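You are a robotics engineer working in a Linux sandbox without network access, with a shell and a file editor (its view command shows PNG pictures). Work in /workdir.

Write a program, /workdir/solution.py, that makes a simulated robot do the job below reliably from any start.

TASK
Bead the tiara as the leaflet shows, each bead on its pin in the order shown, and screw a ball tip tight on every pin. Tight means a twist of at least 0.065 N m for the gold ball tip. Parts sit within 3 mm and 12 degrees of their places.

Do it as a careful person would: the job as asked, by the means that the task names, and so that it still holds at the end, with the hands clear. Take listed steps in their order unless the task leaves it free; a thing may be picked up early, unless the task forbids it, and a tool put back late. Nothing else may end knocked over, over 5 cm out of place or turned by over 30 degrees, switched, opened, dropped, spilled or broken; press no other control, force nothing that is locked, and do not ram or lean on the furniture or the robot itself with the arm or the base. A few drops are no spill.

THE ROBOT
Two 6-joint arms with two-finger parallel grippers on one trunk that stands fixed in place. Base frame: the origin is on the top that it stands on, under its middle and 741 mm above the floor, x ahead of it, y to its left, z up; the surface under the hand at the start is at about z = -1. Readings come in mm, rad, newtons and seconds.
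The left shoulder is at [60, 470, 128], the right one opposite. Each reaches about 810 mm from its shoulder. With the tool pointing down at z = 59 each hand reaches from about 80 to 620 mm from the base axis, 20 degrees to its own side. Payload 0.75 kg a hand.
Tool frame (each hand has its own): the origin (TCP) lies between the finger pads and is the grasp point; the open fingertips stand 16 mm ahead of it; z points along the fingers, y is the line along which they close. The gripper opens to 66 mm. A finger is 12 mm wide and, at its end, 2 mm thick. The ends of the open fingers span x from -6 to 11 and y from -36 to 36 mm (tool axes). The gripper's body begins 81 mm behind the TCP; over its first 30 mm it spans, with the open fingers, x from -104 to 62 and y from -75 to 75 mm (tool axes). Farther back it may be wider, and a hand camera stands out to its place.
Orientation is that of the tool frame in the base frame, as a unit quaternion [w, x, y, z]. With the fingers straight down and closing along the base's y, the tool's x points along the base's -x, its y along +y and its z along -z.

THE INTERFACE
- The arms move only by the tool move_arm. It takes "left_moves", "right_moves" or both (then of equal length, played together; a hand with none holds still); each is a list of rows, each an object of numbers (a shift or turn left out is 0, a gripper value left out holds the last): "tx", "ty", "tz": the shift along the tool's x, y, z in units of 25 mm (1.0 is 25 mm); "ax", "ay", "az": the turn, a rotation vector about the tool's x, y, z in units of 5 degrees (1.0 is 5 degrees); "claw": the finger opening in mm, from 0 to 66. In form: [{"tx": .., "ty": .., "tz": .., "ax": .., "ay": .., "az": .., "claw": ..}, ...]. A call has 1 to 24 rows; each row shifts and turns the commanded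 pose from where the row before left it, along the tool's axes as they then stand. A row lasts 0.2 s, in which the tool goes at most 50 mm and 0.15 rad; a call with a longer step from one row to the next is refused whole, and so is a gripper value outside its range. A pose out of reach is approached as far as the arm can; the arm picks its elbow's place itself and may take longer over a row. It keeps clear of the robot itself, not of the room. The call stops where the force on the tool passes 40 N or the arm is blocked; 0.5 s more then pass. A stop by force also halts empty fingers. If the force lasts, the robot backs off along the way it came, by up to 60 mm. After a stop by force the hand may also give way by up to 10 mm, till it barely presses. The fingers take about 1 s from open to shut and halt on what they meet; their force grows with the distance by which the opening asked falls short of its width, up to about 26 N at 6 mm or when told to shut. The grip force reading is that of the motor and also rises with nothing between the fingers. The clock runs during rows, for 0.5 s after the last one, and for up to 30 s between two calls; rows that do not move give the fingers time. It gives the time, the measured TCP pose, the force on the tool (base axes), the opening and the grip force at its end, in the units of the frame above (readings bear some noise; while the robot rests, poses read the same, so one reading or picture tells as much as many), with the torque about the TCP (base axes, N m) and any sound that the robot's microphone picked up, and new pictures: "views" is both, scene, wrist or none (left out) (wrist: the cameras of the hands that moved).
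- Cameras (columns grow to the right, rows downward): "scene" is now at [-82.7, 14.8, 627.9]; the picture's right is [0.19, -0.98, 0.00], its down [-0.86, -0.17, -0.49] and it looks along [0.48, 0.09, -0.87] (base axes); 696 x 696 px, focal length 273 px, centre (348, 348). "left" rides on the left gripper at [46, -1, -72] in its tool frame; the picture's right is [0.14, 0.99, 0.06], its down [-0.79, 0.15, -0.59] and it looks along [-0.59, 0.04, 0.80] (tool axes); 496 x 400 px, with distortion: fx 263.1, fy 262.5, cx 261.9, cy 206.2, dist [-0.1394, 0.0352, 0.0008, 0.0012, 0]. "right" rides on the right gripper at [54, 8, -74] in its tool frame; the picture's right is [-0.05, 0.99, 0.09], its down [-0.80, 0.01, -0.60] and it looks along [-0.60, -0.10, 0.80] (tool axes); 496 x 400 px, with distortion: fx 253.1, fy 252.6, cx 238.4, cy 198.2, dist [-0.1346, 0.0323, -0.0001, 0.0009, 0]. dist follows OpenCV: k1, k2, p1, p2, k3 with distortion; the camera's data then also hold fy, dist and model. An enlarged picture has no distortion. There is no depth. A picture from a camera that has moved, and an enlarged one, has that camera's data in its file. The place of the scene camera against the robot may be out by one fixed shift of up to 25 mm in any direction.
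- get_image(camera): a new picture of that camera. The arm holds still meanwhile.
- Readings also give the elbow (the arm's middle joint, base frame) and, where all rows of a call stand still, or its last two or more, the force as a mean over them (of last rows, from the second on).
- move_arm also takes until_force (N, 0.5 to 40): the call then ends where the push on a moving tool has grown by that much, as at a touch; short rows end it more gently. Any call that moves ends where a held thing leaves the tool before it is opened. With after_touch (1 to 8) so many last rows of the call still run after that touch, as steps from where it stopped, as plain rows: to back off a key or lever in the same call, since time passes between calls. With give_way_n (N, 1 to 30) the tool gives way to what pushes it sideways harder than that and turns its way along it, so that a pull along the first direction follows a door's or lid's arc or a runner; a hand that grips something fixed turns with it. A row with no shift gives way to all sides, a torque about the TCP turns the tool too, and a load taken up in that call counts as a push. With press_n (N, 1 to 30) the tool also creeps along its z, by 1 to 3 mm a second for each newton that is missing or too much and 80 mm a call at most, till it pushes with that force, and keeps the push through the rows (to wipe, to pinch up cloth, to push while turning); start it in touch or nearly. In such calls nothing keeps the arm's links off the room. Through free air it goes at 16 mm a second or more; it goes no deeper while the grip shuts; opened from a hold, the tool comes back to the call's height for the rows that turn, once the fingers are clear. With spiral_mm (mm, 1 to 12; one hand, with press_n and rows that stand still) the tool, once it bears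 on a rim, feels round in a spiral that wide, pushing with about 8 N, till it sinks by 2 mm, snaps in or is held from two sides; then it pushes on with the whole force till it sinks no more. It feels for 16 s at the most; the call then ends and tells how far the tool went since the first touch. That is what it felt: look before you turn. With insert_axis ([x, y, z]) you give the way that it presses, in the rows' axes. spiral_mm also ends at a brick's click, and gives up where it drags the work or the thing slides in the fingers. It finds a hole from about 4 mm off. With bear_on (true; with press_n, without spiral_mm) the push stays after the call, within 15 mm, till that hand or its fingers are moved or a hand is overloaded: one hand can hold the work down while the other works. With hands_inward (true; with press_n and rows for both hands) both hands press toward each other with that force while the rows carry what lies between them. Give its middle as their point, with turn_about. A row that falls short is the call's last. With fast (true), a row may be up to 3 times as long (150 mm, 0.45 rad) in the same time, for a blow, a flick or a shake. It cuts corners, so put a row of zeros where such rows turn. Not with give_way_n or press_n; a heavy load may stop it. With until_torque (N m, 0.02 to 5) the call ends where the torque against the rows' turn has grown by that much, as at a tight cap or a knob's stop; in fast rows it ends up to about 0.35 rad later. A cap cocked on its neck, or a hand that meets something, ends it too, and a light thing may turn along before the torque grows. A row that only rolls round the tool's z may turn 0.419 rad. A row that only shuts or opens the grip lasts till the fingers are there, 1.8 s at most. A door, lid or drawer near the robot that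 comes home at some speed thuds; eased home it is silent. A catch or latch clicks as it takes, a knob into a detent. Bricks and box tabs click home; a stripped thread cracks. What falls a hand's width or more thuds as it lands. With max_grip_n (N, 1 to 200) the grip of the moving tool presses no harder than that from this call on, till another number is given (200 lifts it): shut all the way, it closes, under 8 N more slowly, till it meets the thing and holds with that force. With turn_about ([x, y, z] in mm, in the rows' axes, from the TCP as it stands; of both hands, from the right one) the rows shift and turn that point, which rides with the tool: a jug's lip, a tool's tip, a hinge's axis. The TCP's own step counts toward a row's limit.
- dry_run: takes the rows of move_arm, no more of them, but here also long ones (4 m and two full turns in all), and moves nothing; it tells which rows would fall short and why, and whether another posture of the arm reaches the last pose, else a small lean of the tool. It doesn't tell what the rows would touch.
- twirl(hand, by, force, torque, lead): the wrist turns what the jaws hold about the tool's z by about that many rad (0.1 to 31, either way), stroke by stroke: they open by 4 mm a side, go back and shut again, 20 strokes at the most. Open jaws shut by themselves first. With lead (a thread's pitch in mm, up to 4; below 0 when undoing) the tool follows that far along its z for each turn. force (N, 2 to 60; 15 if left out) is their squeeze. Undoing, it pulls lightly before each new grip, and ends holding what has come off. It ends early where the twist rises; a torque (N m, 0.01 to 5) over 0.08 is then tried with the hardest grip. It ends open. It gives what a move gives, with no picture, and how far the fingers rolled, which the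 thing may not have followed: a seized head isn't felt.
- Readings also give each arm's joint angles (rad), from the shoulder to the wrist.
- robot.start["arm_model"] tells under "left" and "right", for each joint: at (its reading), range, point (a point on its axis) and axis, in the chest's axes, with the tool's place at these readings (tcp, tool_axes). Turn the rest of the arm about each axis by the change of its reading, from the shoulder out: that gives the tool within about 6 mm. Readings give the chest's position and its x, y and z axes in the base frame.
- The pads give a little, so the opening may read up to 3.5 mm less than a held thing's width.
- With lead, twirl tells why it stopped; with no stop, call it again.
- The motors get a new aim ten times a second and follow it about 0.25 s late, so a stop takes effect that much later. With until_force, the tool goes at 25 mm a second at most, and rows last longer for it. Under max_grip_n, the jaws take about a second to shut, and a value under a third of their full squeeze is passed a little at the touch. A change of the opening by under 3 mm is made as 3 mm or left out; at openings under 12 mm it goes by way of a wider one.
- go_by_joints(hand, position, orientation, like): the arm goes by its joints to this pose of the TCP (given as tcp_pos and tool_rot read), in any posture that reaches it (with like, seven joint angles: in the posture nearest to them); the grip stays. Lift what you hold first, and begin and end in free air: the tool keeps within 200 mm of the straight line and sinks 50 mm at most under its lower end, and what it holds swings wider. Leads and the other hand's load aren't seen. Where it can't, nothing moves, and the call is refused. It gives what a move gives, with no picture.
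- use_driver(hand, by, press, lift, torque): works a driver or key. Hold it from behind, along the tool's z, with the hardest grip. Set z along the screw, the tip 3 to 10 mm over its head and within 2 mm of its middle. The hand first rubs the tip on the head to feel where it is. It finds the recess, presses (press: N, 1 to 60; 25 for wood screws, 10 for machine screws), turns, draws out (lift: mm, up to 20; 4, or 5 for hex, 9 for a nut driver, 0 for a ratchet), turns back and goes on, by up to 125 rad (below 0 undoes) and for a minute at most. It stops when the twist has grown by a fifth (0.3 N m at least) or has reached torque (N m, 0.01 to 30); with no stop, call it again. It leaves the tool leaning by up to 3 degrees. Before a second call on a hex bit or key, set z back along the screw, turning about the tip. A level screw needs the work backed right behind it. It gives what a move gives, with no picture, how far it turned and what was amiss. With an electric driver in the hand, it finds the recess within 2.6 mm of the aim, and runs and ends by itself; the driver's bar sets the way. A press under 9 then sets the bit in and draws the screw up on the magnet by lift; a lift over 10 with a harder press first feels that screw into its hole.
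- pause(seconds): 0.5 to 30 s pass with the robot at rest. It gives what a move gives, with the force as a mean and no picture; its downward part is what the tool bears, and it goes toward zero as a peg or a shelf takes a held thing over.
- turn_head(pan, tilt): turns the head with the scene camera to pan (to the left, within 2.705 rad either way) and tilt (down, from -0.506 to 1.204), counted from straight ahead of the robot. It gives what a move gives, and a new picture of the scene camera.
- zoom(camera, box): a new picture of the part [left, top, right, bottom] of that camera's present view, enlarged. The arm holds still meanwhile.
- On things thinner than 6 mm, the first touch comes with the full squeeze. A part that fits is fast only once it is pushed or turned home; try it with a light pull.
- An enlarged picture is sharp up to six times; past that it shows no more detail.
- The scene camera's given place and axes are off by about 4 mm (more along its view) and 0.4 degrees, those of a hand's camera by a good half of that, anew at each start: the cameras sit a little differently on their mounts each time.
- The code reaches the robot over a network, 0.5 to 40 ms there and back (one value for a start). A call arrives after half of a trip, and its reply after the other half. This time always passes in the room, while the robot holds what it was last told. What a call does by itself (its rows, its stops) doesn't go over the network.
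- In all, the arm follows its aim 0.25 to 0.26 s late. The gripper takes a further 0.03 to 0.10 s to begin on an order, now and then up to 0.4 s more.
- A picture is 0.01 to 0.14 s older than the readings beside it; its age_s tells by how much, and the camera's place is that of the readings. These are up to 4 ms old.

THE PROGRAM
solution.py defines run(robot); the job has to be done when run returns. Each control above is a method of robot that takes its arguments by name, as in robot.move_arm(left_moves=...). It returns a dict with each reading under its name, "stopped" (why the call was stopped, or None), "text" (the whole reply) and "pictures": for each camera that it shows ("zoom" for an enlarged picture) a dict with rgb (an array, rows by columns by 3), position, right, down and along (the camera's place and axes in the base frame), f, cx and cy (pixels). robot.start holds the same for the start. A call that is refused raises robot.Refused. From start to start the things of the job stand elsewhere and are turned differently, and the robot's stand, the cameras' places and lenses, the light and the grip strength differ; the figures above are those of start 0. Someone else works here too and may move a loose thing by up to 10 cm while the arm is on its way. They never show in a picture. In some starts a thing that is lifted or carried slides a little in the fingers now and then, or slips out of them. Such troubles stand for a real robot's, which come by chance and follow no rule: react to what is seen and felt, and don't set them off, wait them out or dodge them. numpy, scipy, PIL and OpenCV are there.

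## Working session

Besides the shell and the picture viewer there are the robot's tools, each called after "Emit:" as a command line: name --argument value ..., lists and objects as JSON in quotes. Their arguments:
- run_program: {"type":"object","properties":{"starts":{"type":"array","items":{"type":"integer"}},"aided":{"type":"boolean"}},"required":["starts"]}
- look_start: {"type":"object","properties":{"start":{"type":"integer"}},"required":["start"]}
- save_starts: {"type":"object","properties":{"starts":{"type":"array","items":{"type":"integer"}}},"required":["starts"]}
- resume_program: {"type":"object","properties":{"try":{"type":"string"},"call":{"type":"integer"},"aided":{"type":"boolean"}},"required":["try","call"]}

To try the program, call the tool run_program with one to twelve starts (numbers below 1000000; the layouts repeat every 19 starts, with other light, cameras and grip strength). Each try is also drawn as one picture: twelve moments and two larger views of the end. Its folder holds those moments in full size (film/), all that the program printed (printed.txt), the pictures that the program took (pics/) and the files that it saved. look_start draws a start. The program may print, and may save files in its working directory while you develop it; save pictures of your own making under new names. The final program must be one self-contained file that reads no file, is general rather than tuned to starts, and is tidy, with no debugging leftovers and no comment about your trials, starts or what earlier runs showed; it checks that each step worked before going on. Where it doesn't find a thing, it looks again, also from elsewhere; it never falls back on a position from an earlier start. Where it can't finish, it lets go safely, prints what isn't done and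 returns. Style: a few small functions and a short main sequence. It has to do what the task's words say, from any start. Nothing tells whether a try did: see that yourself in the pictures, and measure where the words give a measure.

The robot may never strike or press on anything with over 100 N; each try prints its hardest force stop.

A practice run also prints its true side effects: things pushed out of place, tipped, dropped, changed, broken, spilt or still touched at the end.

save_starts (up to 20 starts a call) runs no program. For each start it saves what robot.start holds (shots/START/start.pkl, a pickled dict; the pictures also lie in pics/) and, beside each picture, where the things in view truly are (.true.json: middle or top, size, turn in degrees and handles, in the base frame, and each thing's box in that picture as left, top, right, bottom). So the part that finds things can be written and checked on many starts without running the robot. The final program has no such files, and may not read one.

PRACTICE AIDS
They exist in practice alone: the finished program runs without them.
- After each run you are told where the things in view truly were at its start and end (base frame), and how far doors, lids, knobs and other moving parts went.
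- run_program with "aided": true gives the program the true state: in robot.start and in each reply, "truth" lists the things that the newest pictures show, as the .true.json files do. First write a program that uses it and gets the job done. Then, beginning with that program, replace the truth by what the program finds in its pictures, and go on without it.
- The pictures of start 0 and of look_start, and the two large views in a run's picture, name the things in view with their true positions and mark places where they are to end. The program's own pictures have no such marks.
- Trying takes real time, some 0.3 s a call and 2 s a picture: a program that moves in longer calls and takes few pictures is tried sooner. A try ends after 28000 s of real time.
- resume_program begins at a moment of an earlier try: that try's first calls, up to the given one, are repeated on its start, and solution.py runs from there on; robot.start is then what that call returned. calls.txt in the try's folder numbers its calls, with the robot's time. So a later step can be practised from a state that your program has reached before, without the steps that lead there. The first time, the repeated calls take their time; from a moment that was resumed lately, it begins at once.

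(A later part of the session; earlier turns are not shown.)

```bash
cd /workdir; cat src/c_things.py src/e_bench.py
```

```text
# ---------------------------------------------------------------- shapes of the things

GOLD = (0.6, 0.3, -0.9, 0.15)
THREAD_START = 2.8  # how far a pin's end goes into a ball tip before the thread takes
THREAD_RUN = 2.0  # how much farther it goes till the tip is tight
PITCH = 0.8


def barrel(height, *radii):
    """Profile of a bead, from its radii between the middle and an end."""
    half = list(zip(radii, np.array([0, 0.4, 0.7, 0.9, 1]) * height / 2))
    return half + [(r, -z) for r, z in half[1:]]


# For each kind of part: its profile about its middle, the tint of its edge, and its looks (red and blue against green, shine).
KINDS = {
    "purple bead": (barrel(19.1, 11, 10.6, 9.4, 7.8, 6.7), (0.2, -0.7, 0.5, 0.25), (0.55, 0.67, 0.25)),
    "red bead": (barrel(16.1, 9, 8.6, 7.6, 6.3, 5.3), (0.7, -0.5, -0.2, 0.25), (1.09, 0.07, 0.42)),
    "white bead": (barrel(13.1, 7.65, 7.35, 6.7, 5.6, 4.5), (-1.3, 0.65, 0.95, 0.6), (0.04, -0.07, 0.07)),
    "blue bead": (barrel(19.2, 7, 6.9, 6.55, 6.1, 5.45), (-0.7, 0.1, 0.6, 0.2), (-0.74, 0.37, 0.08)),
    "green bead": (barrel(16.1, 9, 8.6, 7.6, 6.3, 5.3), (-0.5, 0.7, -0.2, 0.25), (-0.67, -0.52, 0.32)),
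    "yellow bead": (barrel(13.1, 7.65, 7.35, 6.7, 5.6, 4.5), GOLD, (0.23, -1.16, 0.44)),
    "ball tip": ([(4.5, -7.7), (6.3, -5.2), (7, -2.8), (7, 1.8), (6.3, 4.4), (4.1, 6.8), (1.5, 7.7)], GOLD, (0.27, -0.72, 0.63)),
}


class Kind:
    """Shape of a bead or of a ball tip at the size of the kit."""

    def __init__(self, name, size):
        profile, self.tint, self.looks = KINDS[name]
        self.name, self.is_bead, self.solid = name, name.endswith("bead"), lathe(profile) * size
        self.radius, self.height = self.solid[:, 0].max(), np.ptp(self.solid[:, 2])
        self.reach, self.bore = max(self.radius, self.height / 2), (3.2 if self.is_bead else 2.2) * size
        self.is_long, self.is_white = self.reach > 1.2 * self.radius, name == "white bead"

    def depth(self, axis):
        """How far it reaches below its middle when its axis points that way."""
        return -(self.solid @ standing(axis)[2]).min()

    def rim(self, view, pose, radius):
        """A circle round the hole that faces the camera, if one does."""
        facing = unit(view.camera.p - pose.p) @ pose.axis
        if (abs(facing) if self.is_bead else -facing) > 0.3:
            return pose(lathe([(radius * self.bore, np.sign(facing) * self.height / 2)], 24))

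    def crease(self, view, pose):
        """The stretch in sight of the line where a ball tip's dome meets its body."""
        outward = lathe([(1, 0)], 64) @ pose.R.T
        points = pose.p + self.radius * (outward + 0.25 * pose.axis)
        pixels = view.project(points)
        normals = unit((view.project(points + np.cross(outward, pose.axis)) - pixels)[:, ::-1] * [1, -1])
        seen = ((unit(view.camera.p - points) * outward).sum(1) > 0.2) & (view.sample(view.hidden, pixels) == 0)
        return points[seen], normals[seen], np.tile([0, 0, 0, 0.4], (seen.sum(), 1))

    def outline(self, view, pose):
        lines, rim = [view.outline([pose(self.solid)], self.tint)], self.rim(view, pose, 1)
        if rim is not None:
            rim, outward, tints = view.outline([rim], self.tint)
            lines.append((rim, -outward, tints))
        if not self.is_bead:
            lines.append(self.crease(view, pose))
        return [np.vstack(column) for column in zip(*lines)]

    def marks_show(self, view, pose):
        """Above 0 where hole and crease are seen as they should be at this pose, below 0 where they are missing."""
        score, scale = 0.0, view.px_per_mm(pose.p)
        if self.rim(view, pose, 1) is not None:
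            hole, face = (view.sample(view.log, view.project(self.rim(view, pose, radius))[None]).max(2) for radius in (0.6, 1.3))
            score += np.tanh(np.median(face - hole) / 0.3) - 0.4
        points, normals, tints = self.crease(view, pose)
        if not self.is_bead and len(points) > 5:
            miss, strength = view.edges(view.project(points), normals, tints, 0.8 * scale)
            score += np.mean(np.tanh(strength / 0.06) * np.exp(-0.5 * (miss / scale / 0.3) ** 2)) - 0.5
        return score

    def rests(self):
        """The directions in which its axis may point when it lies loose."""
        lying = [level(a) * np.sin(lean) + UP * np.cos(lean) for lean in np.radians([70, 90] if self.is_bead else [83, 106]) for a in range(0, 360, 15)]
        return np.array([UP] + (lying[24:36] if self.is_long else lying[:36] if self.is_bead else lying + [-UP]))

    def fit(self, view, pose, doubt, sway):
        """Fit a pose that may be out by so many mm along its axes, and by sway rad."""
        reaches = [reach * view.px_per_mm(pose.p) for reach in (4, 3, 2, 1.5, 1, 0.7, 0.5, 0.4) if reach <= max(doubt)]
        return view.fit(self, pose, reaches, [*doubt, sway, sway, 0.001])

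    def colour_shows(self, view, pixel, scale, grey, expected):
        """Whether the colour round a pixel is this kind's; where it is expected, it may be paled by reflections."""
        rings = np.multiply.outer([0, 0.15, 0.3, 0.45, 0.6, 0.7], lathe([(1, 0)], 16)[:, :2])
        colours = view.sample(view.log, pixel + rings * self.radius * scale)
        body, own = colours[3:].reshape(-1, 3), self.looks[:2]
        seen = hue(body) - grey
        if expected:
            return length(seen) < 0.38 if self.is_white else unit(seen) @ unit(own) > 0.75 and length(seen) > 0.22 * length(own)
        looks = np.r_[seen, 0.4 * (colours[:5, :, 2].max() - np.median(body[:, 2]))]
        if self.is_white:
            return length(looks - self.looks) < 0.15 and np.median(body) > np.median(view.log[::8, ::8].max(2)) - 0.42
        nearest = min((angle(looks, KINDS[name][2]), name) for name in KINDS if name != "white bead")
        return nearest[1] == self.name and nearest[0] < 0.45 and length(looks) > 0.62 * length(self.looks)

    def glares(self, view, pose):
        """Whether the broad flat end of a long bead mirrors a lamp, which hides its colour."""
        face = self.rim(view, pose, 1.35) if self.is_long else None
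        return face is not None and np.median(view.sample(view.log, view.project(face)[None])) > np.median(view.log[::8, ::8]) + 0.4

    def spots(self, view, point, grey, expected, least):
        """Strength and pixel of each place where the kind shows at least so strongly; point is one at about that distance."""
        scale, ring, rim = view.px_per_mm(point), lathe([(1, 0)], 16)[:, :2], 20
        small = cv2.GaussianBlur(cv2.resize(view.log, None, fx=1 / scale, fy=1 / scale, interpolation=cv2.INTER_AREA), (0, 0), 0.7)
        padded, (rows, columns) = np.pad(small, ((rim, rim), (rim, rim), (0, 0)), "edge"), small.shape[:2]
        inside, outside = ([padded[y:y + rows, x:x + columns] for x, y in np.round(ring * radius + rim).astype(int)]
                           for radius in (0.65 * self.radius, 1.3 * self.reach + 1.5))
        jumps = np.sort([contrast(a - b, self.tint) for a, b in zip(inside, outside)], axis=0)
        score = cv2.GaussianBlur(jumps[2:8].mean(0), (0, 0), 1.2)
        for y, x in np.argwhere((score == cv2.dilate(score, np.ones((15, 15)))) & (score > least)):
            pixel = (np.array([x, y]) + 0.5) * scale - 0.5
            in_sight = view.shows(pixel, 0.5 * self.radius * scale) and not view.hidden[int(pixel[1]), int(pixel[0])]
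            if in_sight and self.colour_shows(view, pixel, scale, grey, expected):
                yield score[y, x], pixel


class Part:
    """A loose part, the close views of it, how well its shape fits each of them, and by how much its pose leads any other."""

    def __init__(self, kind, point):
        self.kind, self.pose, self.sightings, self.shares, self.lead = kind, Pose(point), [], [], 0.0

    def learn(self, view, pixels):
        """Improve the pose by a close view in which the part shows at about one of the pixels; tells whether its shape is there."""
        kind, rests, at = self.kind, self.kind.rests(), self.pose.p
        starts = [view.at_height(pixel, at[2]) for pixel in pixels]
        found = [best(kind.fit(view, Pose(start, standing(axis)), [25] * 3, 0.05) for axis in rests) for start in starts]
        pose, share = max(found, key=lambda fit: fit[1] - length(view.at_height(view.project(fit[0].p), at[2]) - at) / 150, default=(None, 0))
        if share < 0.3:
            return False
        self.shares.append(share)
        self.intersect(self.sightings + [(view, pose)])
        fits, votes = self.poll(kind)
        rest = votes.argmax()
        alike = abs(rests @ rests[rest]) if kind.is_bead else rests @ rests[rest]
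        self.lead = votes[rest] - votes[alike < 0.8].max()
        self.intersect([(view, kind.fit(view, pose, [2] * 3, 0.2)[0] if rest else Pose(pose.p)) for view, pose, _ in fits[rest]])
        return True

    def poll(self, kind):
        """Fit a kind to all views, lying each way that it can; gives the fits and the votes for each way."""
        starts = [(view, view.at_height(view.project(pose.p), self.pose.p[2])) for view, pose in self.sightings]
        fits = [[(view, *kind.fit(view, Pose(start, standing(axis)), [3] * 3, 0.05)) for view, start in starts] for axis in kind.rests()]
        votes = np.array([sum(share + 0.3 * kind.marks_show(view, pose) for view, pose, share in each) for each in fits])
        votes[0] += 0.04 * len(starts)
        return fits, votes

    def intersect(self, sightings):
        """Take the pose that agrees best with those seen in some views; later and clearer views count more."""
        rays = [unit(pose.p - view.camera.p) for view, pose in sightings]
        weights = [(np.eye(3) - 0.99 * np.outer(ray, ray)) * 2 ** i * self.shares[i] ** 3 for i, ray in enumerate(rays)]
        middle = np.linalg.solve(sum(weights), sum(weight @ pose.p for weight, (_, pose) in zip(weights, sightings)))
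        self.pose, self.sightings = Pose(middle, standing(unit(sum(pose.axis for _, pose in sightings)))), sightings


class Pin:
    """A pin of the tiara, the kinds that are on it from the band up, and how far its ball tip is screwed down."""

    def __init__(self, name, bearing, top):
        self.name, self.foot, self.top = name, -68 * level(-bearing) + UP * 18.5, top
        self.stack, self.sunk = [], 0.0


class Tiara:
    """The band with its pins, held round a disc in the middle of the board."""

    def __init__(self):
        self.size, self.pose = 1.0, Pose([290, 15, 5])
        self.pins = [Pin(*pin) for pin in (("left outer", 68.1, 42.2), ("left inner", 33.9, 52.6), ("centre", 0, 91.5),
                                           ("right inner", -33.9, 52.6), ("right outer", -68.1, 42.2))]

    def end(self, pin):
        return self.pose(np.r_[pin.foot[:2], pin.top] * self.size)

    def seat(self, pin, place, kind=None):
        """Where the middle of the part at a place up a pin belongs."""
        kind = kind or pin.stack[place]
        if kind.is_bead:
            return self.pose(pin.foot * self.size) + UP * (sum(below.height for below in pin.stack[:place]) + kind.height / 2)
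        return self.end(pin) + UP * (kind.height / 2 - THREAD_START * self.size - pin.sunk)

    def pull(self, pin, seen):
        """Bring a pin under a point; the band turns round its disc more easily than it slides."""
        before, after = self.end(pin) - self.pose.p, seen - self.pose.p
        self.pose = self.pose.moved(0, UP * np.cross(before, after)[2] / (before[:2] @ after[:2]))
        self.pose = self.pose.moved((seen - self.end(pin)) * [1, 1, 0])

    def worn(self):
        """Solids a little larger than the parts on the pins."""
        return [kind.solid * 1.1 + self.seat(pin, i) for pin in self.pins for i, kind in enumerate(pin.stack)]

    def grey(self, view, pose):
        """The hue of the board round the band."""
        pixels = view.project(pose(lathe([(85, 0), (95, 0)]) * self.size))
        return hue(view.sample(view.log, pixels[view.shows(pixels) & (view.sample(view.hidden, pixels) == 0)]))

    def outline(self, view, pose):
        eye, solids = pose.inverse()(view.camera.p) / self.size, []
        for pin in self.pins:
            rise = pin.top - pin.foot[2]
            solids += [lathe([(4.7, 0), (4.7, -3.8)], 20) + pin.foot, lathe([(1.55, 0), (1.55, rise - 2), (0.7, rise)], 12) + pin.foot]
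        for start in range(-120, 120, 8):
            wall = [(70.2, 0)] if eye @ -level(start + 4) > 70 else []
            solids.append(np.array([-r * level(a) + UP * z for a in (start, start + 8) for r, z in [(65.8, 14.6), (70.2, 14.6)] + wall]))
        return view.outline([pose(solid * self.size) for solid in solids], GOLD, [(pose * self.pose.inverse())(solid) for solid in self.worn()])


class Thread:
    """The bright threaded stretch of a pin; its pose is that of the pin's end."""

    def __init__(self, size):
        self.solid = lathe([(1.65, -5.4), (1.65, -2.1), (0.8, -0.4)], 20) * size

    def outline(self, view, pose):
        return view.outline([pose(self.solid)], (0.7, 0.4, -0.6, 0.0))


class Leaflet:
    """The leaning card behind the board; its pose is that of the middle of its foot."""

    half_width, height, lean = 210, 260, 0.577

    def __init__(self):
        self.pose, corners = Pose([500, 0, 0]), block((0, 0), (-self.half_width, self.half_width), (0, self.height), spacing=30)
        self.solid = corners + np.outer(corners[:, 2], [self.lean, 0, 0])

    def outline(self, view, pose):
        return view.outline([pose(self.solid)], (0.0, 0.1, 0.4, 0.3))


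class Fingers:
    """The two fingers at an opening, in the tool's axes."""

    END = np.array([[8.2, 0, 15], [8.2, 1.7, 15], [-1.6, 0, 15], [-1.6, 1.7, 15]])
    ROOT = np.array([[15.4, 3, -20], [15.4, 16.5, -20], [-13.5, 3.1, -20], [-13.5, 16.5, -20]])

    def __init__(self, opening):
        self.opening = opening

    def both(self, points):
        return [(points + [0, self.opening / 2, 0]) * [1, side, 1] for side in (1, -1)]

    def cut(self, z):
        return self.END + (self.ROOT - self.END) * (15 - z) / 35

    def solids(self):
        return self.both(np.vstack([self.END, self.cut(-55)])) + self.both(block((-24, 32), (5, 45), (-36, -55)))

    def outline(self, view, pose):
        line = view.outline([pose(solid) for solid in self.both(np.vstack([self.END, self.ROOT]))], (-0.33, -0.33, -0.33, 0.1))
        near_end = pose.inverse()(line[0])[:, 2] > -12
        return [column[near_end] for column in line]


# ---------------------------------------------------------------- the bench and ways through it

HOVER = 22
SPARE = 0.08
SPINS = np.array([turn(UP * np.radians(spin)) for spin in range(0, 360, 15)])


class Bench:
    """What stands on the table, and where a hand may go among it."""

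    PEGS = np.array(list(product((-101, -41, 19), (-236, -181, -126, 126, 181, 236), [4])))
    CLIPS = np.array([-68 * level(131), -68 * level(-131)]) + UP * 19
    MOUNTS = np.array([[0, 0, 50, 56]] + [[60, y, top, radius] for y in (470, -470) for top, radius in ((170, 75), (120, 112))])

    def __init__(self):
        self.tiara, self.leaflet, self.loose = Tiara(), Leaflet(), []
        self.kit, self.home, self.shunned = self.tiara.pose, self.tiara.pose, []

    @property
    def board(self):
        """The board lies as the kit was found, and slides along with the tiara."""
        return Pose([*self.tiara.pose.p[:2], self.kit.p[2]], self.kit.R)

    def slabs(self, points):
        """For table, board, disc and band: how far points lie outside each, and how far above it."""
        x, y, z = np.moveaxis(self.board.inverse()(points) / self.tiara.size, -1, 0)
        r = np.hypot(x, y)
        outside = [r * 0 - 1e3, np.maximum(abs(x + 23.5) - 120.5, abs(y) - 282), r - 66, np.maximum(abs(r - 68) - 2.5, x - 48)]
        return np.array(outside) * self.tiara.size, np.array([z + 11.5, z, z - 12, z - 15]) * self.tiara.size

    def floor(self, point):
        """The point under a point on which a thing would come to rest."""
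        outside, above = self.slabs(point)
        return point - UP * above[:3][outside[:3] < 0].min()

    def is_open(self, point):
        """Whether a loose part can lie at a point: not in the band, its clips or a fixture, nor on the robot's own mounts."""
        taken = min(self.slabs(point)[0][3], *length(self.board(self.CLIPS * self.tiara.size) - point) - 7, self.fixtures(point[None]).min()) < 4
        return point[0] > -20 and not taken and (length(self.MOUNTS[:, :2] - point[:2]) > np.minimum(self.MOUNTS[:, 3] + 3, 100)).all()

    def admit(self, part):
        """Note a loose part unless one is known at its place; tells whether it is new."""
        new = all(length(part.pose.p - other.pose.p) > 11 for other in self.loose)
        if new:
            self.loose.append(part)
        return new

    def columns(self, but):
        """Top middle and radius of each upright round obstacle."""
        tiara, size = self.tiara, self.tiara.size
        found = [[*top, 1.5] for top in self.board(self.PEGS * size)] + [[*top, 9] for top in self.board(self.CLIPS * size)]
        found += [[*part.pose.p + UP * part.kind.reach, part.kind.reach + 1] for part in self.loose if part is not but]
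        for pin in tiara.pins:
            found += [[*tiara.pose(pin.foot * size), 5]] + [[*tiara.end(pin), 4]] * (pin is not but)
            found += [[*tiara.seat(pin, i) + UP * kind.height * 0.4, kind.radius] for i, kind in enumerate(pin.stack) if pin is not but]
        return np.vstack([found, self.MOUNTS])

    def clearings(self, arms, but):
        """Level spots, clear of other things, that both hands can reach; the roomiest first."""
        columns, found = self.columns(but), []
        for point in product(range(110, 420, 20), range(-120, 121, 20), [0]):
            spot = self.floor(np.array(point, float))
            ground = [self.floor(spot + 14 * level(a))[2] for a in range(0, 360, 45)]
            room = min((length(columns[:, :2] - spot[:2]) - columns[:, 3]).min(), self.gaps(spot[None] + UP * 20, columns)[4, 0] - 70)
            reached = all(length(spot + UP * 240 - arm.chain.shoulder) < 585 for arm in arms)
            if reached and room > 22 and np.ptp(ground) < 1 and self.slabs(spot)[0][3] > 14:
                found.append((min(room, 45) + 0.5 * spot[2] - 0.05 * length(spot - self.tiara.pose.p), spot))
        return [spot for _, spot in sorted(found, key=lambda item: -item[0])]

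    def fixtures(self, points):
        """The distance of points from the walls, from the wall lamp and from the things at the table's left end."""
        x, y, z = self.home.inverse()(points).T
        lamp = length(np.c_[np.minimum(x - 222, 0), y - 354, z - 238]) - 75
        return np.array([np.minimum(y + 675, 365 - x), lamp, np.maximum(550 - y, z - 75)])

    def gaps(self, points, columns):
        """The distance of each point from each obstacle."""
        outside, above = self.slabs(points)
        x, y, z = self.leaflet.pose.inverse()(points).T
        card = np.maximum.reduce([(z * Leaflet.lean - x) * 0.86 - 4, abs(y) - Leaflet.half_width - 4, z - Leaflet.height - 4])
        near = columns[length(columns[:, :2] - points[:, :2].mean(0)) < 220 + columns[:, 3]]
        beside = np.hypot(points[:, 0] - near[:, :1], points[:, 1] - near[:, 1:2]) - near[:, 3:]
        return np.vstack([np.maximum(outside, above), card, self.fixtures(points), from_pole(points), np.maximum(beside, points[:, 2] - near[:, 2:3])])

    def room(self, arm, pose):
        cloud, margin = arm.cloud(arm.opening)
        return (self.gaps(pose(cloud), self.columns(None)) - margin).min()

    def stances(self, arm, site, tilt, point, opening, but=None, rise=HOVER, leeway=0):
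        """Cost and pose of each way to have a site at a point of the tool, tilted against the site's axis; best first."""
        poses = [Pose(site.p - R @ point, R) for R in site.R @ SPINS @ pointing_down(0, tilt) if R[2, 2] < -0.45 and abs(R[2, 1]) < 0.3]
        poses = [pose for pose in poses if not any(length(pose.p - bad.p) < 6 and length(rotvec(pose.R @ bad.R.T)) < 0.15 for bad in self.shunned)]
        if not poses:
            return []
        (cloud, margin), columns, found = arm.cloud(opening), self.columns(but), []
        sight = np.linspace(point, arm.eye.p, 16)[1:]
        for pose in poses:
            gaps = (self.gaps(pose(cloud), columns) - margin).min(1)
            q = arm.chain.inverse(pose, SPARE) if gaps.min() > -leeway else None
            if q is not None and arm.chain.inverse(pose.moved(UP * rise), SPARE) is not None:
                strain = 0.1 * q[5] ** 2 + 0.3 * q[3] ** 2 + 3 * np.exp(-3 * q[2]) + 10 * abs(pose.R[2, 1])
                hidden = max(6 - self.gaps(pose(sight), columns).min(), 0)
                found.append((3 * np.exp(-gaps / 5).sum() + 10 * max(-gaps.min(), 0) + strain + hidden, pose))
        return sorted(found, key=first)

    def shortfall(self, arm, path):
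        """By how much hand or elbow come too near to anything along a list of joint angles; more room is asked far from both ends."""
        (cloud, margin), columns = arm.cloud(arm.opening, laden=True), self.columns(None)
        steps = [q for a, b in zip(path, path[1:]) for q in np.linspace(a, b, 2 + int(abs(b - a).max() / 0.03))]
        hands = [arm.chain.pose(q)(cloud) for q in steps]
        gaps = np.array([(self.gaps(hand, columns) - margin).min() for hand in hands])
        out, back = (0.2 * np.array([length(hand - hands[end]).mean() for hand in hands]) + min(gaps[end], 2) - 2 for end in (0, -1))
        elbow = self.fixtures(np.array([arm.chain.elbow(q) for q in steps])).min(0)
        return max((np.minimum(np.minimum(out, back), 10) - gaps).max(), min(elbow[0], 90) - elbow.min())

    def route(self, arm, goal):
        """Joint angles that lead to a goal, as low over the table as is safe; or None."""
        plain = product([[]] + [[q] for q in arm.waypoints], sorted(product((0, 25, 55, 100, 160), repeat=2), key=sum))
        picks, tried = np.random.default_rng(0).integers(3, size=(25, 6)), []
        for via, rises in [*plain, *(([np.choose(pick, [arm.q, q, goal])], (0, 55)) for pick in picks for q in arm.waypoints)]:
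            path = [arm.raised(arm.q, rises[0]), *via, arm.raised(goal, rises[1]), goal]
            tried.append((self.shortfall(arm, [arm.q] + path), path))
            if tried[-1][0] <= 0:
                break
        shortfall, path = min(tried, key=first)
        return path if shortfall < 8 else None
```

```bash
cd /workdir; cat src/f_cell.py src/g_pick.py
```

```text
# ---------------------------------------------------------------- finding things and getting the arms true

PLAIN, FAINT = 0.2, 0.1  # strengths with which a part may stand out in a picture


class Cell:
    """The robot at its bench."""

    def __init__(self, robot):
        self.robot, self.bench, self.arms = robot, Bench(), [Arm(robot, side) for side in ("left", "right")]
        self.tiara, self.lens, self.head, self.grey, self.kinds = self.bench.tiara, None, None, np.zeros(2), {}

    def travel(self, arm, goal, opening=None):
        """Take an arm through free air to the given joint angles."""
        for _ in range(2):
            path = self.bench.route(arm, goal)
            if path is None:
                raise Setback(f"there is no free way for the {arm.side} arm")
            arm.follow(path, opening=opening)
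            if abs(arm.q - goal).max() < 0.06:
                return
        raise Setback(f"the {arm.side} arm falls short of its goal")

    def park(self, arms):
        for arm in arms:
            if abs(arm.q - arm.park).max() > 0.06:
                self.travel(arm, arm.park)

    def can_go(self, arm, pose):
        goal = arm.chain.inverse(pose)
        return goal is not None and self.bench.route(arm, goal) is not None

    def go(self, arm, pose, opening=None):
        """Take a tool to a pose in free air, with the other arm out of the way."""
        goal = arm.chain.inverse(pose)
        if goal is None:
            raise Setback(f"a pose is out of the {arm.side} arm's reach")
        self.park(other for other in self.arms if other is not arm)
        self.travel(arm, goal, opening)

    def gets_to(self, arm, pose, opening=None):
        """Go to a pose that can be done without; tells whether that worked."""
        try:
            self.go(arm, pose, opening)
        except Setback:
            return False
        return True

    def overlook(self, point, radius):
        return enlarge(self.robot, "scene", self.lens, self.head, np.array(point, float), radius)

    def find_kit(self):
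        """Find tiara and leaflet from the head; gives the view that shows them."""
        for pan in (0.0, 0.4, -0.4):
            self.lens = self.robot.turn_head(pan=pan, tilt=1.1)["pictures"]["scene"]
            self.head = camera_of(self.lens)
            view, tiara = self.overlook([400, 300 * pan, 60], 380), self.tiara
            starts = [view.align(tiara, Pose([290, 300 * pan, z]), 180) for z in (-40, 5, 50)]
            pose, share = best(view.fit(tiara, view.align(tiara, start.moved(0, UP * yaw), 12), [4, 4, 3, 2, 2], [20, 20, 20, 0.005, 0.005, 0.05])
                               for start in starts for yaw in (-0.2, -0.1, 0, 0.1, 0.2))
            if share > 0.55:
                self.grey = tiara.grey(view, pose)
                self.bench.home = self.bench.kit = tiara.pose = Pose(view.at_height(view.project(pose.p), 5), pose.R)
                self.find_leaflet(view)
                return view
        raise Setback("the tiara is not seen")

    def find_leaflet(self, view):
        """Find the leaflet so as to keep clear of it; if it is not seen, all the space behind the board is avoided."""
        leaflet, near = self.bench.leaflet, self.tiara.pose * Pose([150, -10, -9])
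        starts = [view.align(leaflet, near.moved(UP * z, UP * yaw), 90) for z in (-15, 15) for yaw in (-0.12, -0.04, 0.04, 0.12)]
        pose, share = best(view.fit(leaflet, start, [12, 8, 6, 4, 3, 2], [30, 30, 15, 0.005, 0.01, 0.1]) for start in starts)
        leaflet.pose = Pose(view.at_height(view.project(pose.p), near.p[2]), pose.R) if share > 0.55 else near * Pose([-40, 0, 0])

    def true_eye(self, arm):
        """Find where a hand's camera sits from the sight of its open fingers, unless they have been seen well already."""
        if arm.eye_share < 0.8:
            view, fingers = enlarge(self.robot, arm.side, arm.lens, arm.eye, np.array([3.0, 0, 0]), 45), Fingers(arm.opening)
            starts = [view.align(fingers, Pose(arm.eye.axis * depth), 8, arm.eye.R.T[:2]) for depth in range(-12, 13, 3)]
            pose, share = best(view.fit(fingers, start, [8, 8, 6, 4, 3, 2], [5, 5, 5, 0.001, 0.001, 0.001]) for start in starts)
            if share > arm.eye_share:
                arm.eye, arm.eye_share = pose.inverse() * arm.eye, share

    def sight_tiara(self, arm, doubt):
        """The tiara's pose per unit of size in the axes of a hand's camera, or None; doubt is in mm."""
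        tiara = self.tiara
        view = arm.look(tiara.pose([-15, 0, 20]), 100 + doubt)
        starts = [view.align(tiara, tiara.pose.moved(UP * z * doubt), 10 + 1.5 * doubt) for z in (-0.5, 0, 0.5)]
        pose, share = best(view.fit(tiara, view.align(tiara, start.moved(0, UP * yaw * (doubt + 20)), 6), [6, 6, 4, 4, 3, 2, 2], [15] * 3 + [0.06] * 3)
                           for start in starts for yaw in (-0.002, 0, 0.002))
        if share > 0.55:
            arm.grey, seen = tiara.grey(view, pose), view.camera.inverse() * pose
            return Pose(seen.p / tiara.size, seen.R)

    def solve(self, sightings, near):
        """Find the tiara's pose and size and each joint's offset, so that all sightings agree."""
        def unpack(x):
            return Pose(x[:3], turn(UP * x[3])), x[4], dict(zip(self.arms, x[5:].reshape(2, 6)))

        def misses(x):
            pose, size, offsets = unpack(x)
            told = [arm.nominal.pose(q + offsets[arm]) * arm.eye * Pose(seen.p * size, seen.R) for arm, q, seen in sightings]
            return np.r_[(x - prior) / doubt, np.ravel([np.r_[(t([-30, 0, 20]) - pose([-30, 0, 20])) / 0.6, rotvec(t.R @ pose.R.T) / 0.006] for t in told])]

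        prior = np.r_[near.p, rotvec(near.R)[2], 1, np.zeros(12)]
        doubt = np.r_[25, 25, 10, 0.015, 0.05, np.radians([0.8, 0.8, 0.8, 3, 2, 5] * 2)]
        rough = least_squares(misses, prior, x_scale=doubt, loss="soft_l1", f_scale=2, max_nfev=30)
        self.tiara.pose, self.tiara.size, offsets = unpack(least_squares(misses, rough.x, x_scale=doubt, loss="cauchy", f_scale=3, max_nfev=15).x)
        self.bench.home = self.bench.kit = self.tiara.pose
        for arm in self.arms:
            arm.chain = Chain(self.robot.start, arm.side, offsets[arm])

    def viewpoints(self, arm):
        """Poses from which a hand sees the tiara, each as unlike the earlier ones as can be."""
        poses = []
        for gap, lean, tilt, yaw in product((190, 140), (0, -0.35, 0.35), (0, -15, 15, -30, 30), range(0, 360, 30)):
            R = pointing_down(yaw, tilt) @ turn([lean, 0, 0])
            poses.append(Pose(self.tiara.pose([-15, 0, 20]) - R @ [-25, 0, gap], R))
        poses = [(pose, arm.chain.inverse(pose.moved(pose.axis * -10), SPARE)) for pose in poses if self.bench.room(arm, pose) > 25]
        poses = [(pose, q * [3, 3, 3, 1, 1, 0.5]) for pose, q in poses if q is not None and abs(q[5]) < 2.6]
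        apart = np.full(len(poses), np.inf)
        for _ in range(min(len(poses), 14)):
            pose, q = poses[apart.argmax()]
            apart = np.minimum(apart, [length(other - q) for _, other in poses])
            yield pose

    def calibrate(self):
        """Look at the tiara from many sides with both hands, to learn where the hands truly are."""
        sightings, near = [], self.tiara.pose
        for arm in self.arms:
            count = 0
            self.true_eye(arm)
            for pose in self.viewpoints(arm):
                if count < 8 and self.gets_to(arm, pose):
                    self.true_eye(arm)
                    seen = self.sight_tiara(arm, 40 / (1 + 2 * count))
                    if seen:
                        sightings, count = sightings + [(arm, arm.q, seen)], count + 1
                        self.solve(sightings, near)
            if count < 4:
                raise Setback(f"the {arm.side} hand does not see the tiara well enough")

    def get_ready(self):
        """Find the kit, true up hands and head on the tiara, and find the loose parts."""
        for arm in self.arms:
            arm.follow([arm.park], opening=66)
        view = self.find_kit()
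        self.calibrate()
        self.true_head(view)
        self.kinds = {name: Kind(name, self.tiara.size) for name in KINDS}
        self.survey()

    def true_head(self, view):
        """Shift the head's camera till it sees the tiara where the hands do."""
        tiara = self.tiara
        starts = [view.align(tiara, tiara.pose.moved(view.camera.axis * depth), 40) for depth in (-25, 0, 25)]
        pose, _ = best(view.fit(tiara, start, [4, 4, 3, 2, 2], [20, 20, 20, 0.003, 0.003, 0.01]) for start in starts)
        view.camera = self.head = self.head.moved(tiara.pose.p - pose.p)
        self.find_leaflet(view)

    def parts_in(self, view, point, grey, kinds, expected=False, least=PLAIN):
        """Strength, pixel and likely place of each loose part that a view shows."""
        view.hide([self.bench.leaflet.pose(self.bench.leaflet.solid), *self.tiara.worn()])
        for kind in kinds:
            for strength, pixel in kind.spots(view, point, grey, expected, least):
                above = view.at_height(pixel, self.tiara.pose.p[2] + kind.radius)
                place = view.at_height(pixel, self.bench.floor(above)[2] + kind.radius)
                if self.bench.is_open(place):
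                    yield strength, pixel, Part(kind, place)

    def check_tiara(self):
        """See from the head whether the tiara has been moved, and follow it if so."""
        tiara, view = self.tiara, self.overlook(self.tiara.pose.p, 200)
        starts = [tiara.pose] + [view.align(tiara, tiara.pose.moved(0, UP * yaw), 120) for yaw in (-0.3, -0.15, 0, 0.15, 0.3)]
        pose, share = best(view.fit(tiara, view.align(tiara, start, 8), [4, 4, 3, 2, 2], [20, 20, 0.1, 0.002, 0.002, 0.1]) for start in starts)
        if share < 0.42:
            raise Setback("the tiara is not seen standing on its board")
        if share > 0.55 and length(pose.p - tiara.pose.p) > 5:
            self.bench.kit = tiara.pose = pose

    def scan(self, kinds, least):
        """The parts of some kinds that the head sees, the plainest first."""
        self.park(self.arms)
        self.check_tiara()
        found = []
        for point in product((110, 360), (-280, 10, 300), [0]):
            found += self.parts_in(self.overlook(point, 165), np.array(point), self.grey, kinds, least=least)
        return [part for _, _, part in sorted(found, key=first, reverse=True)]

    def survey(self):
        """Find the loose parts afresh."""
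        parts, self.bench.loose = self.scan(self.kinds.values(), PLAIN), []
        for part in parts:
            self.bench.admit(part)


# ---------------------------------------------------------------- picking up and setting down

SCREW_GRIP = np.array([1.0, 0, 9.3])
LEANS = {0: 8, 8: 10, 16: 13, None: 30}  # the cost of setting a part down at each lean (degrees), or just as it lay


class Held(Part):
    """A part as it sits in the fingers of a tool that takes it at a pose: they centre it, and square it if they can."""

    def __init__(self, part, tool):
        inside = tool.inverse() * part.pose
        axis = inside.axis * (-1 if part.kind.is_bead and inside.axis[2] > 0 else 1)
        super().__init__(part.kind, inside.p * [1, 0, 1])
        self.crosswise, self.tilt_as_taken = abs(axis[1]) > 0.35, tilt_of(tool.R[2])
        self.pose.R = inside.R if self.crosswise else pointing_down(0, tilt_of(axis)).T


def pinch(part, slant):
    """Where the middle of a part is to sit in the axes of a tool that is so many degrees off the vertical."""
    below = (part.kind.depth(part.pose.axis) - 2 - 4 * np.sin(np.radians(slant))) / np.cos(np.radians(min(slant, 70)))
    return np.array([3.3 if part.kind.is_bead or slant > 3 else SCREW_GRIP[0], 0, np.clip(15 - below, 9, 12)])


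def span(kind):
    """The opening with which the fingers come and go."""
    return 2 * kind.radius + 9


def tilt_of(axis):
    """The tilt in degrees that a tool needs to have an axis, given in its own axes, upright."""
    return np.degrees(np.arctan2(axis[0], -axis[2]))


def watch(cell, arm, part):
    """Take a close view of a loose part and learn from it; tells whether it is there."""
    view, at = arm.look(part.pose.p, 30), part.pose.p
    pixels = [pixel for _, pixel, other in cell.parts_in(view, at, arm.grey, [part.kind], expected=True) if length(other.pose.p - at) < 25]
    if part.kind.colour_shows(view, view.project(at), view.px_per_mm(at), arm.grey, expected=True):
        pixels.append(view.project(at))
    return part.learn(view, pixels)


def lookouts(cell, point, gap, subject):
    """The handier arm that can look at a point from a gap beyond its fingers, with cost and pose of each way to do it."""
    for arm in sorted(cell.arms, key=lambda arm: length(arm.chain.shoulder - point) - 60 * (abs(arm.q - arm.park).max() > 0.06)):
        ways = [(cost + abs(tilt + 15) / 15, pose) for tilt in (-30, -15, 0, 38)
                for cost, pose in cell.bench.stances(arm, Pose(point), tilt, np.array([3.3, 0, gap]), 45, subject, rise=0)]
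        if ways:
            return arm, sorted(ways, key=first)
    return None, []


def circle(cell, point, subject, count, gap=68):
    """Take a hand to so many lookouts on different sides of a point, one after the other."""
    (arm, ways), rays = lookouts(cell, point, gap, subject), []
    ways = [(cost, pose, unit(point - pose(arm.eye.p))) for cost, pose in ways]
    while ways and len(rays) < count:
        ways.sort(key=lambda way: way[0] + sum(15 * max(0.8 - angle(way[2], other), 0) for other in rays))
        _, pose, ray = ways.pop(0)
        if cell.gets_to(arm, pose, 45):
            rays.append(ray)
            yield arm


def inspect(cell, part):
    """Look at a part from several sides, till it is clear how it lies; tells whether it is there."""
    part.sightings, part.shares, misses = [], [], 0
    good = 0.62 if part.kind.is_white else 0.52  # where colour tells little, the shape has to tell more
    for arm in circle(cell, part.pose.p, part, 5):
        misses += not watch(cell, arm, part)
        if sum(share > good for share in part.shares) > 1 and part.lead > 0.2 or misses > 1 + len(part.shares):
            break
    return len(part.shares) > 1 and max(part.shares) > good and cell.bench.is_open(part.pose.p)


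def suspects(cell, kind, near):
    """Parts of a kind: those known, those that the head sees anew, their look-alikes, faint ones, then those that the hands' cameras find."""
    for again in (False, True):
        if again:
            cell.survey()
        yield from sorted((part for part in cell.bench.loose if part.kind is kind), key=lambda part: length(part.pose.p - near))
    for part in [part for part in cell.bench.loose if part.kind.tint == kind.tint]:
        part.kind = kind
        yield part
    yield from filter(cell.bench.admit, cell.scan([kind], FAINT))
    for point in sorted(product(range(50, 540, 120), range(-420, 421, 120), [0]), key=lambda point: length(point - cell.tiara.pose.p)):
        point = cell.bench.floor(np.array(point, float))
        for arm in circle(cell, point, None, 1, gap=150):
            found = cell.parts_in(arm.look(point, 105), point, arm.grey, [kind], expected=True, least=0.25)
            yield from filter(cell.bench.admit, [part for _, _, part in found])


def locate(cell, kind, near):
    """A loose part of a kind, with its pose known from close by."""
    for part in suspects(cell, kind, near):
        if not inspect(cell, part):
            cell.bench.loose.remove(part)
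            continue
        part.kind = max((alike for alike in cell.kinds.values() if alike.tint == kind.tint),
                        key=lambda alike: part.poll(alike)[1].max() + 0.1 * (alike is kind))
        if part.kind is kind:
            return part
    raise Setback(f"no {kind.name} is found")


def holds(cell, part, tilts, slack=9, leeway=0):
    """Cost, arm, pose and opening of ways to take a part so that its axis has one of the tilts against the tool."""
    kind, opening = part.kind, 2 * part.kind.radius + slack
    sites = [part.pose] + [Pose(part.pose.p, standing(-part.pose.axis))] * kind.is_bead
    for arm, site, tilt in product(cell.arms, sites, tilts):
        point = pinch(part, abs(abs(tilt) - np.degrees(angle(site.axis, UP))))
        for cost, pose in cell.bench.stances(arm, site, tilt, point, opening, part, leeway=leeway)[:1]:
            yield cost + abs(tilt) / 15, arm, pose, opening


def crosswise_holds(cell, part, slack, leeway):
    """The same for taking a lying part by its ends, or askew."""
    opening = 2 * part.kind.reach + slack + 1
    for arm, tilt in product(cell.arms, (0, 12, -12, 24, -24, 36, -36)):
        for cost, pose in cell.bench.stances(arm, Pose(part.pose.p), tilt, pinch(part, abs(tilt)), opening, part, leeway=leeway):
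            along = abs(pose.R[:, 1] @ part.pose.axis)
            if along > 0.4:
                yield cost + abs(tilt) / 15 + 20 * (1 - along), arm, pose, opening


def descend(cell, arm, pose):
    """Lower a tool to a pose at the floor; one that it does not get to is not tried again."""
    arm.glide(pose.moved(UP * 8))
    arm.glide(pose, touching=True)
    if length(arm.tool.p - pose.p) > 7:
        cell.bench.shunned.append(pose)
        raise Setback(f"the {arm.side} hand does not get down")


def take(cell, arm, part, pose, opening):
    """Pick a part up with the tool at about the given pose; tells whether it lay as planned and was taken."""
    planned, kind = part.pose, part.kind
    cell.go(arm, pose.moved(UP * HOVER), opening)
    if not watch(cell, arm, part) or length(part.pose.p - planned.p) > 10:
        raise Setback(f"the {kind.name} is not where it was seen")
    agreement = part.pose.axis @ planned.axis
    if (abs(agreement) if kind.is_bead else agreement) < np.cos(0.17) or length(part.pose.p - planned.p) > 4:
        return False
    descend(cell, arm, pose.moved(part.pose.p - planned.p))
    arm.grip(0)
    arm.held = Held(part, arm.tool)
    cell.bench.loose.remove(part)
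    arm.rise(HOVER)
    check_hold(arm)
    return True


def check_hold(arm):
    kind = arm.held.kind
    if arm.opening < 2 * kind.radius - 5:
        arm.held = None
        raise Setback(f"the {kind.name} is not in the fingers")


def follow_held(arm, view):
    """Bring the pose of the held part in the fingers up to date, and mark it as hiding."""
    check_hold(arm)
    kind, tool = arm.held.kind, arm.tool
    now, doubts = tool * arm.held.pose, ([1, 0.7, 1.5], 0.06 if kind.is_bead else 0.01)
    pose, share = best(kind.fit(view, start, *doubts) for start in (now, view.align(kind, now, 5, np.array([UP, tool.R[:, 1] * 0.2]))))
    fits = [(pose, share + 0.2)] + [kind.fit(view, pose.moved(0, tool.R[:, 1] * slip), *doubts) for slip in (-0.45, -0.22, 0.22, 0.45)]
    pose, share = best((pose, share + 0.3 * kind.marks_show(view, pose)) for pose, share in fits)
    if share > 0.5:
        arm.held.pose = tool.inverse() * pose
    view.hide([(tool * arm.held.pose)(kind.solid * 1.05)])


def headroom(held, R):
    """How high the middle of a held part is when it, or a fingertip before it, comes to the floor."""
    return UP * max(held.kind.depth(R @ held.pose.axis), 1 - ((Fingers.END - held.pose.p) @ R[2]).min())


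def placing(cell, arm, held, lean, spots, handy=True):
    """A pose of the tool that has a held part at a lean on one of the spots, handy for the next grip; or None."""
    if held.crosswise and lean is not None:
        return None
    tilt = held.tilt_as_taken if lean is None else tilt_of(held.pose.axis) - np.sign(held.pose.axis[0]) * lean
    middle = headroom(held, pointing_down(0, tilt))
    for spot in spots:
        for _, pose in cell.bench.stances(arm, Pose(spot + middle), tilt, held.pose.p, 2 * held.kind.reach + 9, held):
            lying = Part(held.kind, spot + middle)
            lying.pose.R = standing(pose.R @ held.pose.axis)
            if lean is not None or not handy or lying.pose.axis[2] < -0.7 or any(holds(cell, lying, (0, 54, -54, 66, -66))):
                return pose


def set_down(cell, arm):
    """Set the held part down where both hands can reach it, upright if that can be done."""
    part, spots = arm.held, cell.bench.clearings(cell.arms, None)
    poses = (placing(cell, arm, part, lean, spots, handy) for handy in (True, False) for lean in LEANS)
    pose = next(filter(None, poses), None)
    if pose is None:
        raise Setback(f"there is no place to set the {part.kind.name} down")
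    cell.go(arm, pose.moved(UP * HOVER))
    follow_held(arm, arm.look(arm.tool(part.pose.p), 25))
    middle = pose(part.pose.p)
    descend(cell, arm, pose.moved(cell.bench.floor(middle) + headroom(part, pose.R) - middle))
    arm.grip(arm.opening + 10)
    arm.held = None
    cell.bench.loose.append(Part(part.kind, arm.tool(part.pose.p)))
    arm.rise(HOVER)
```

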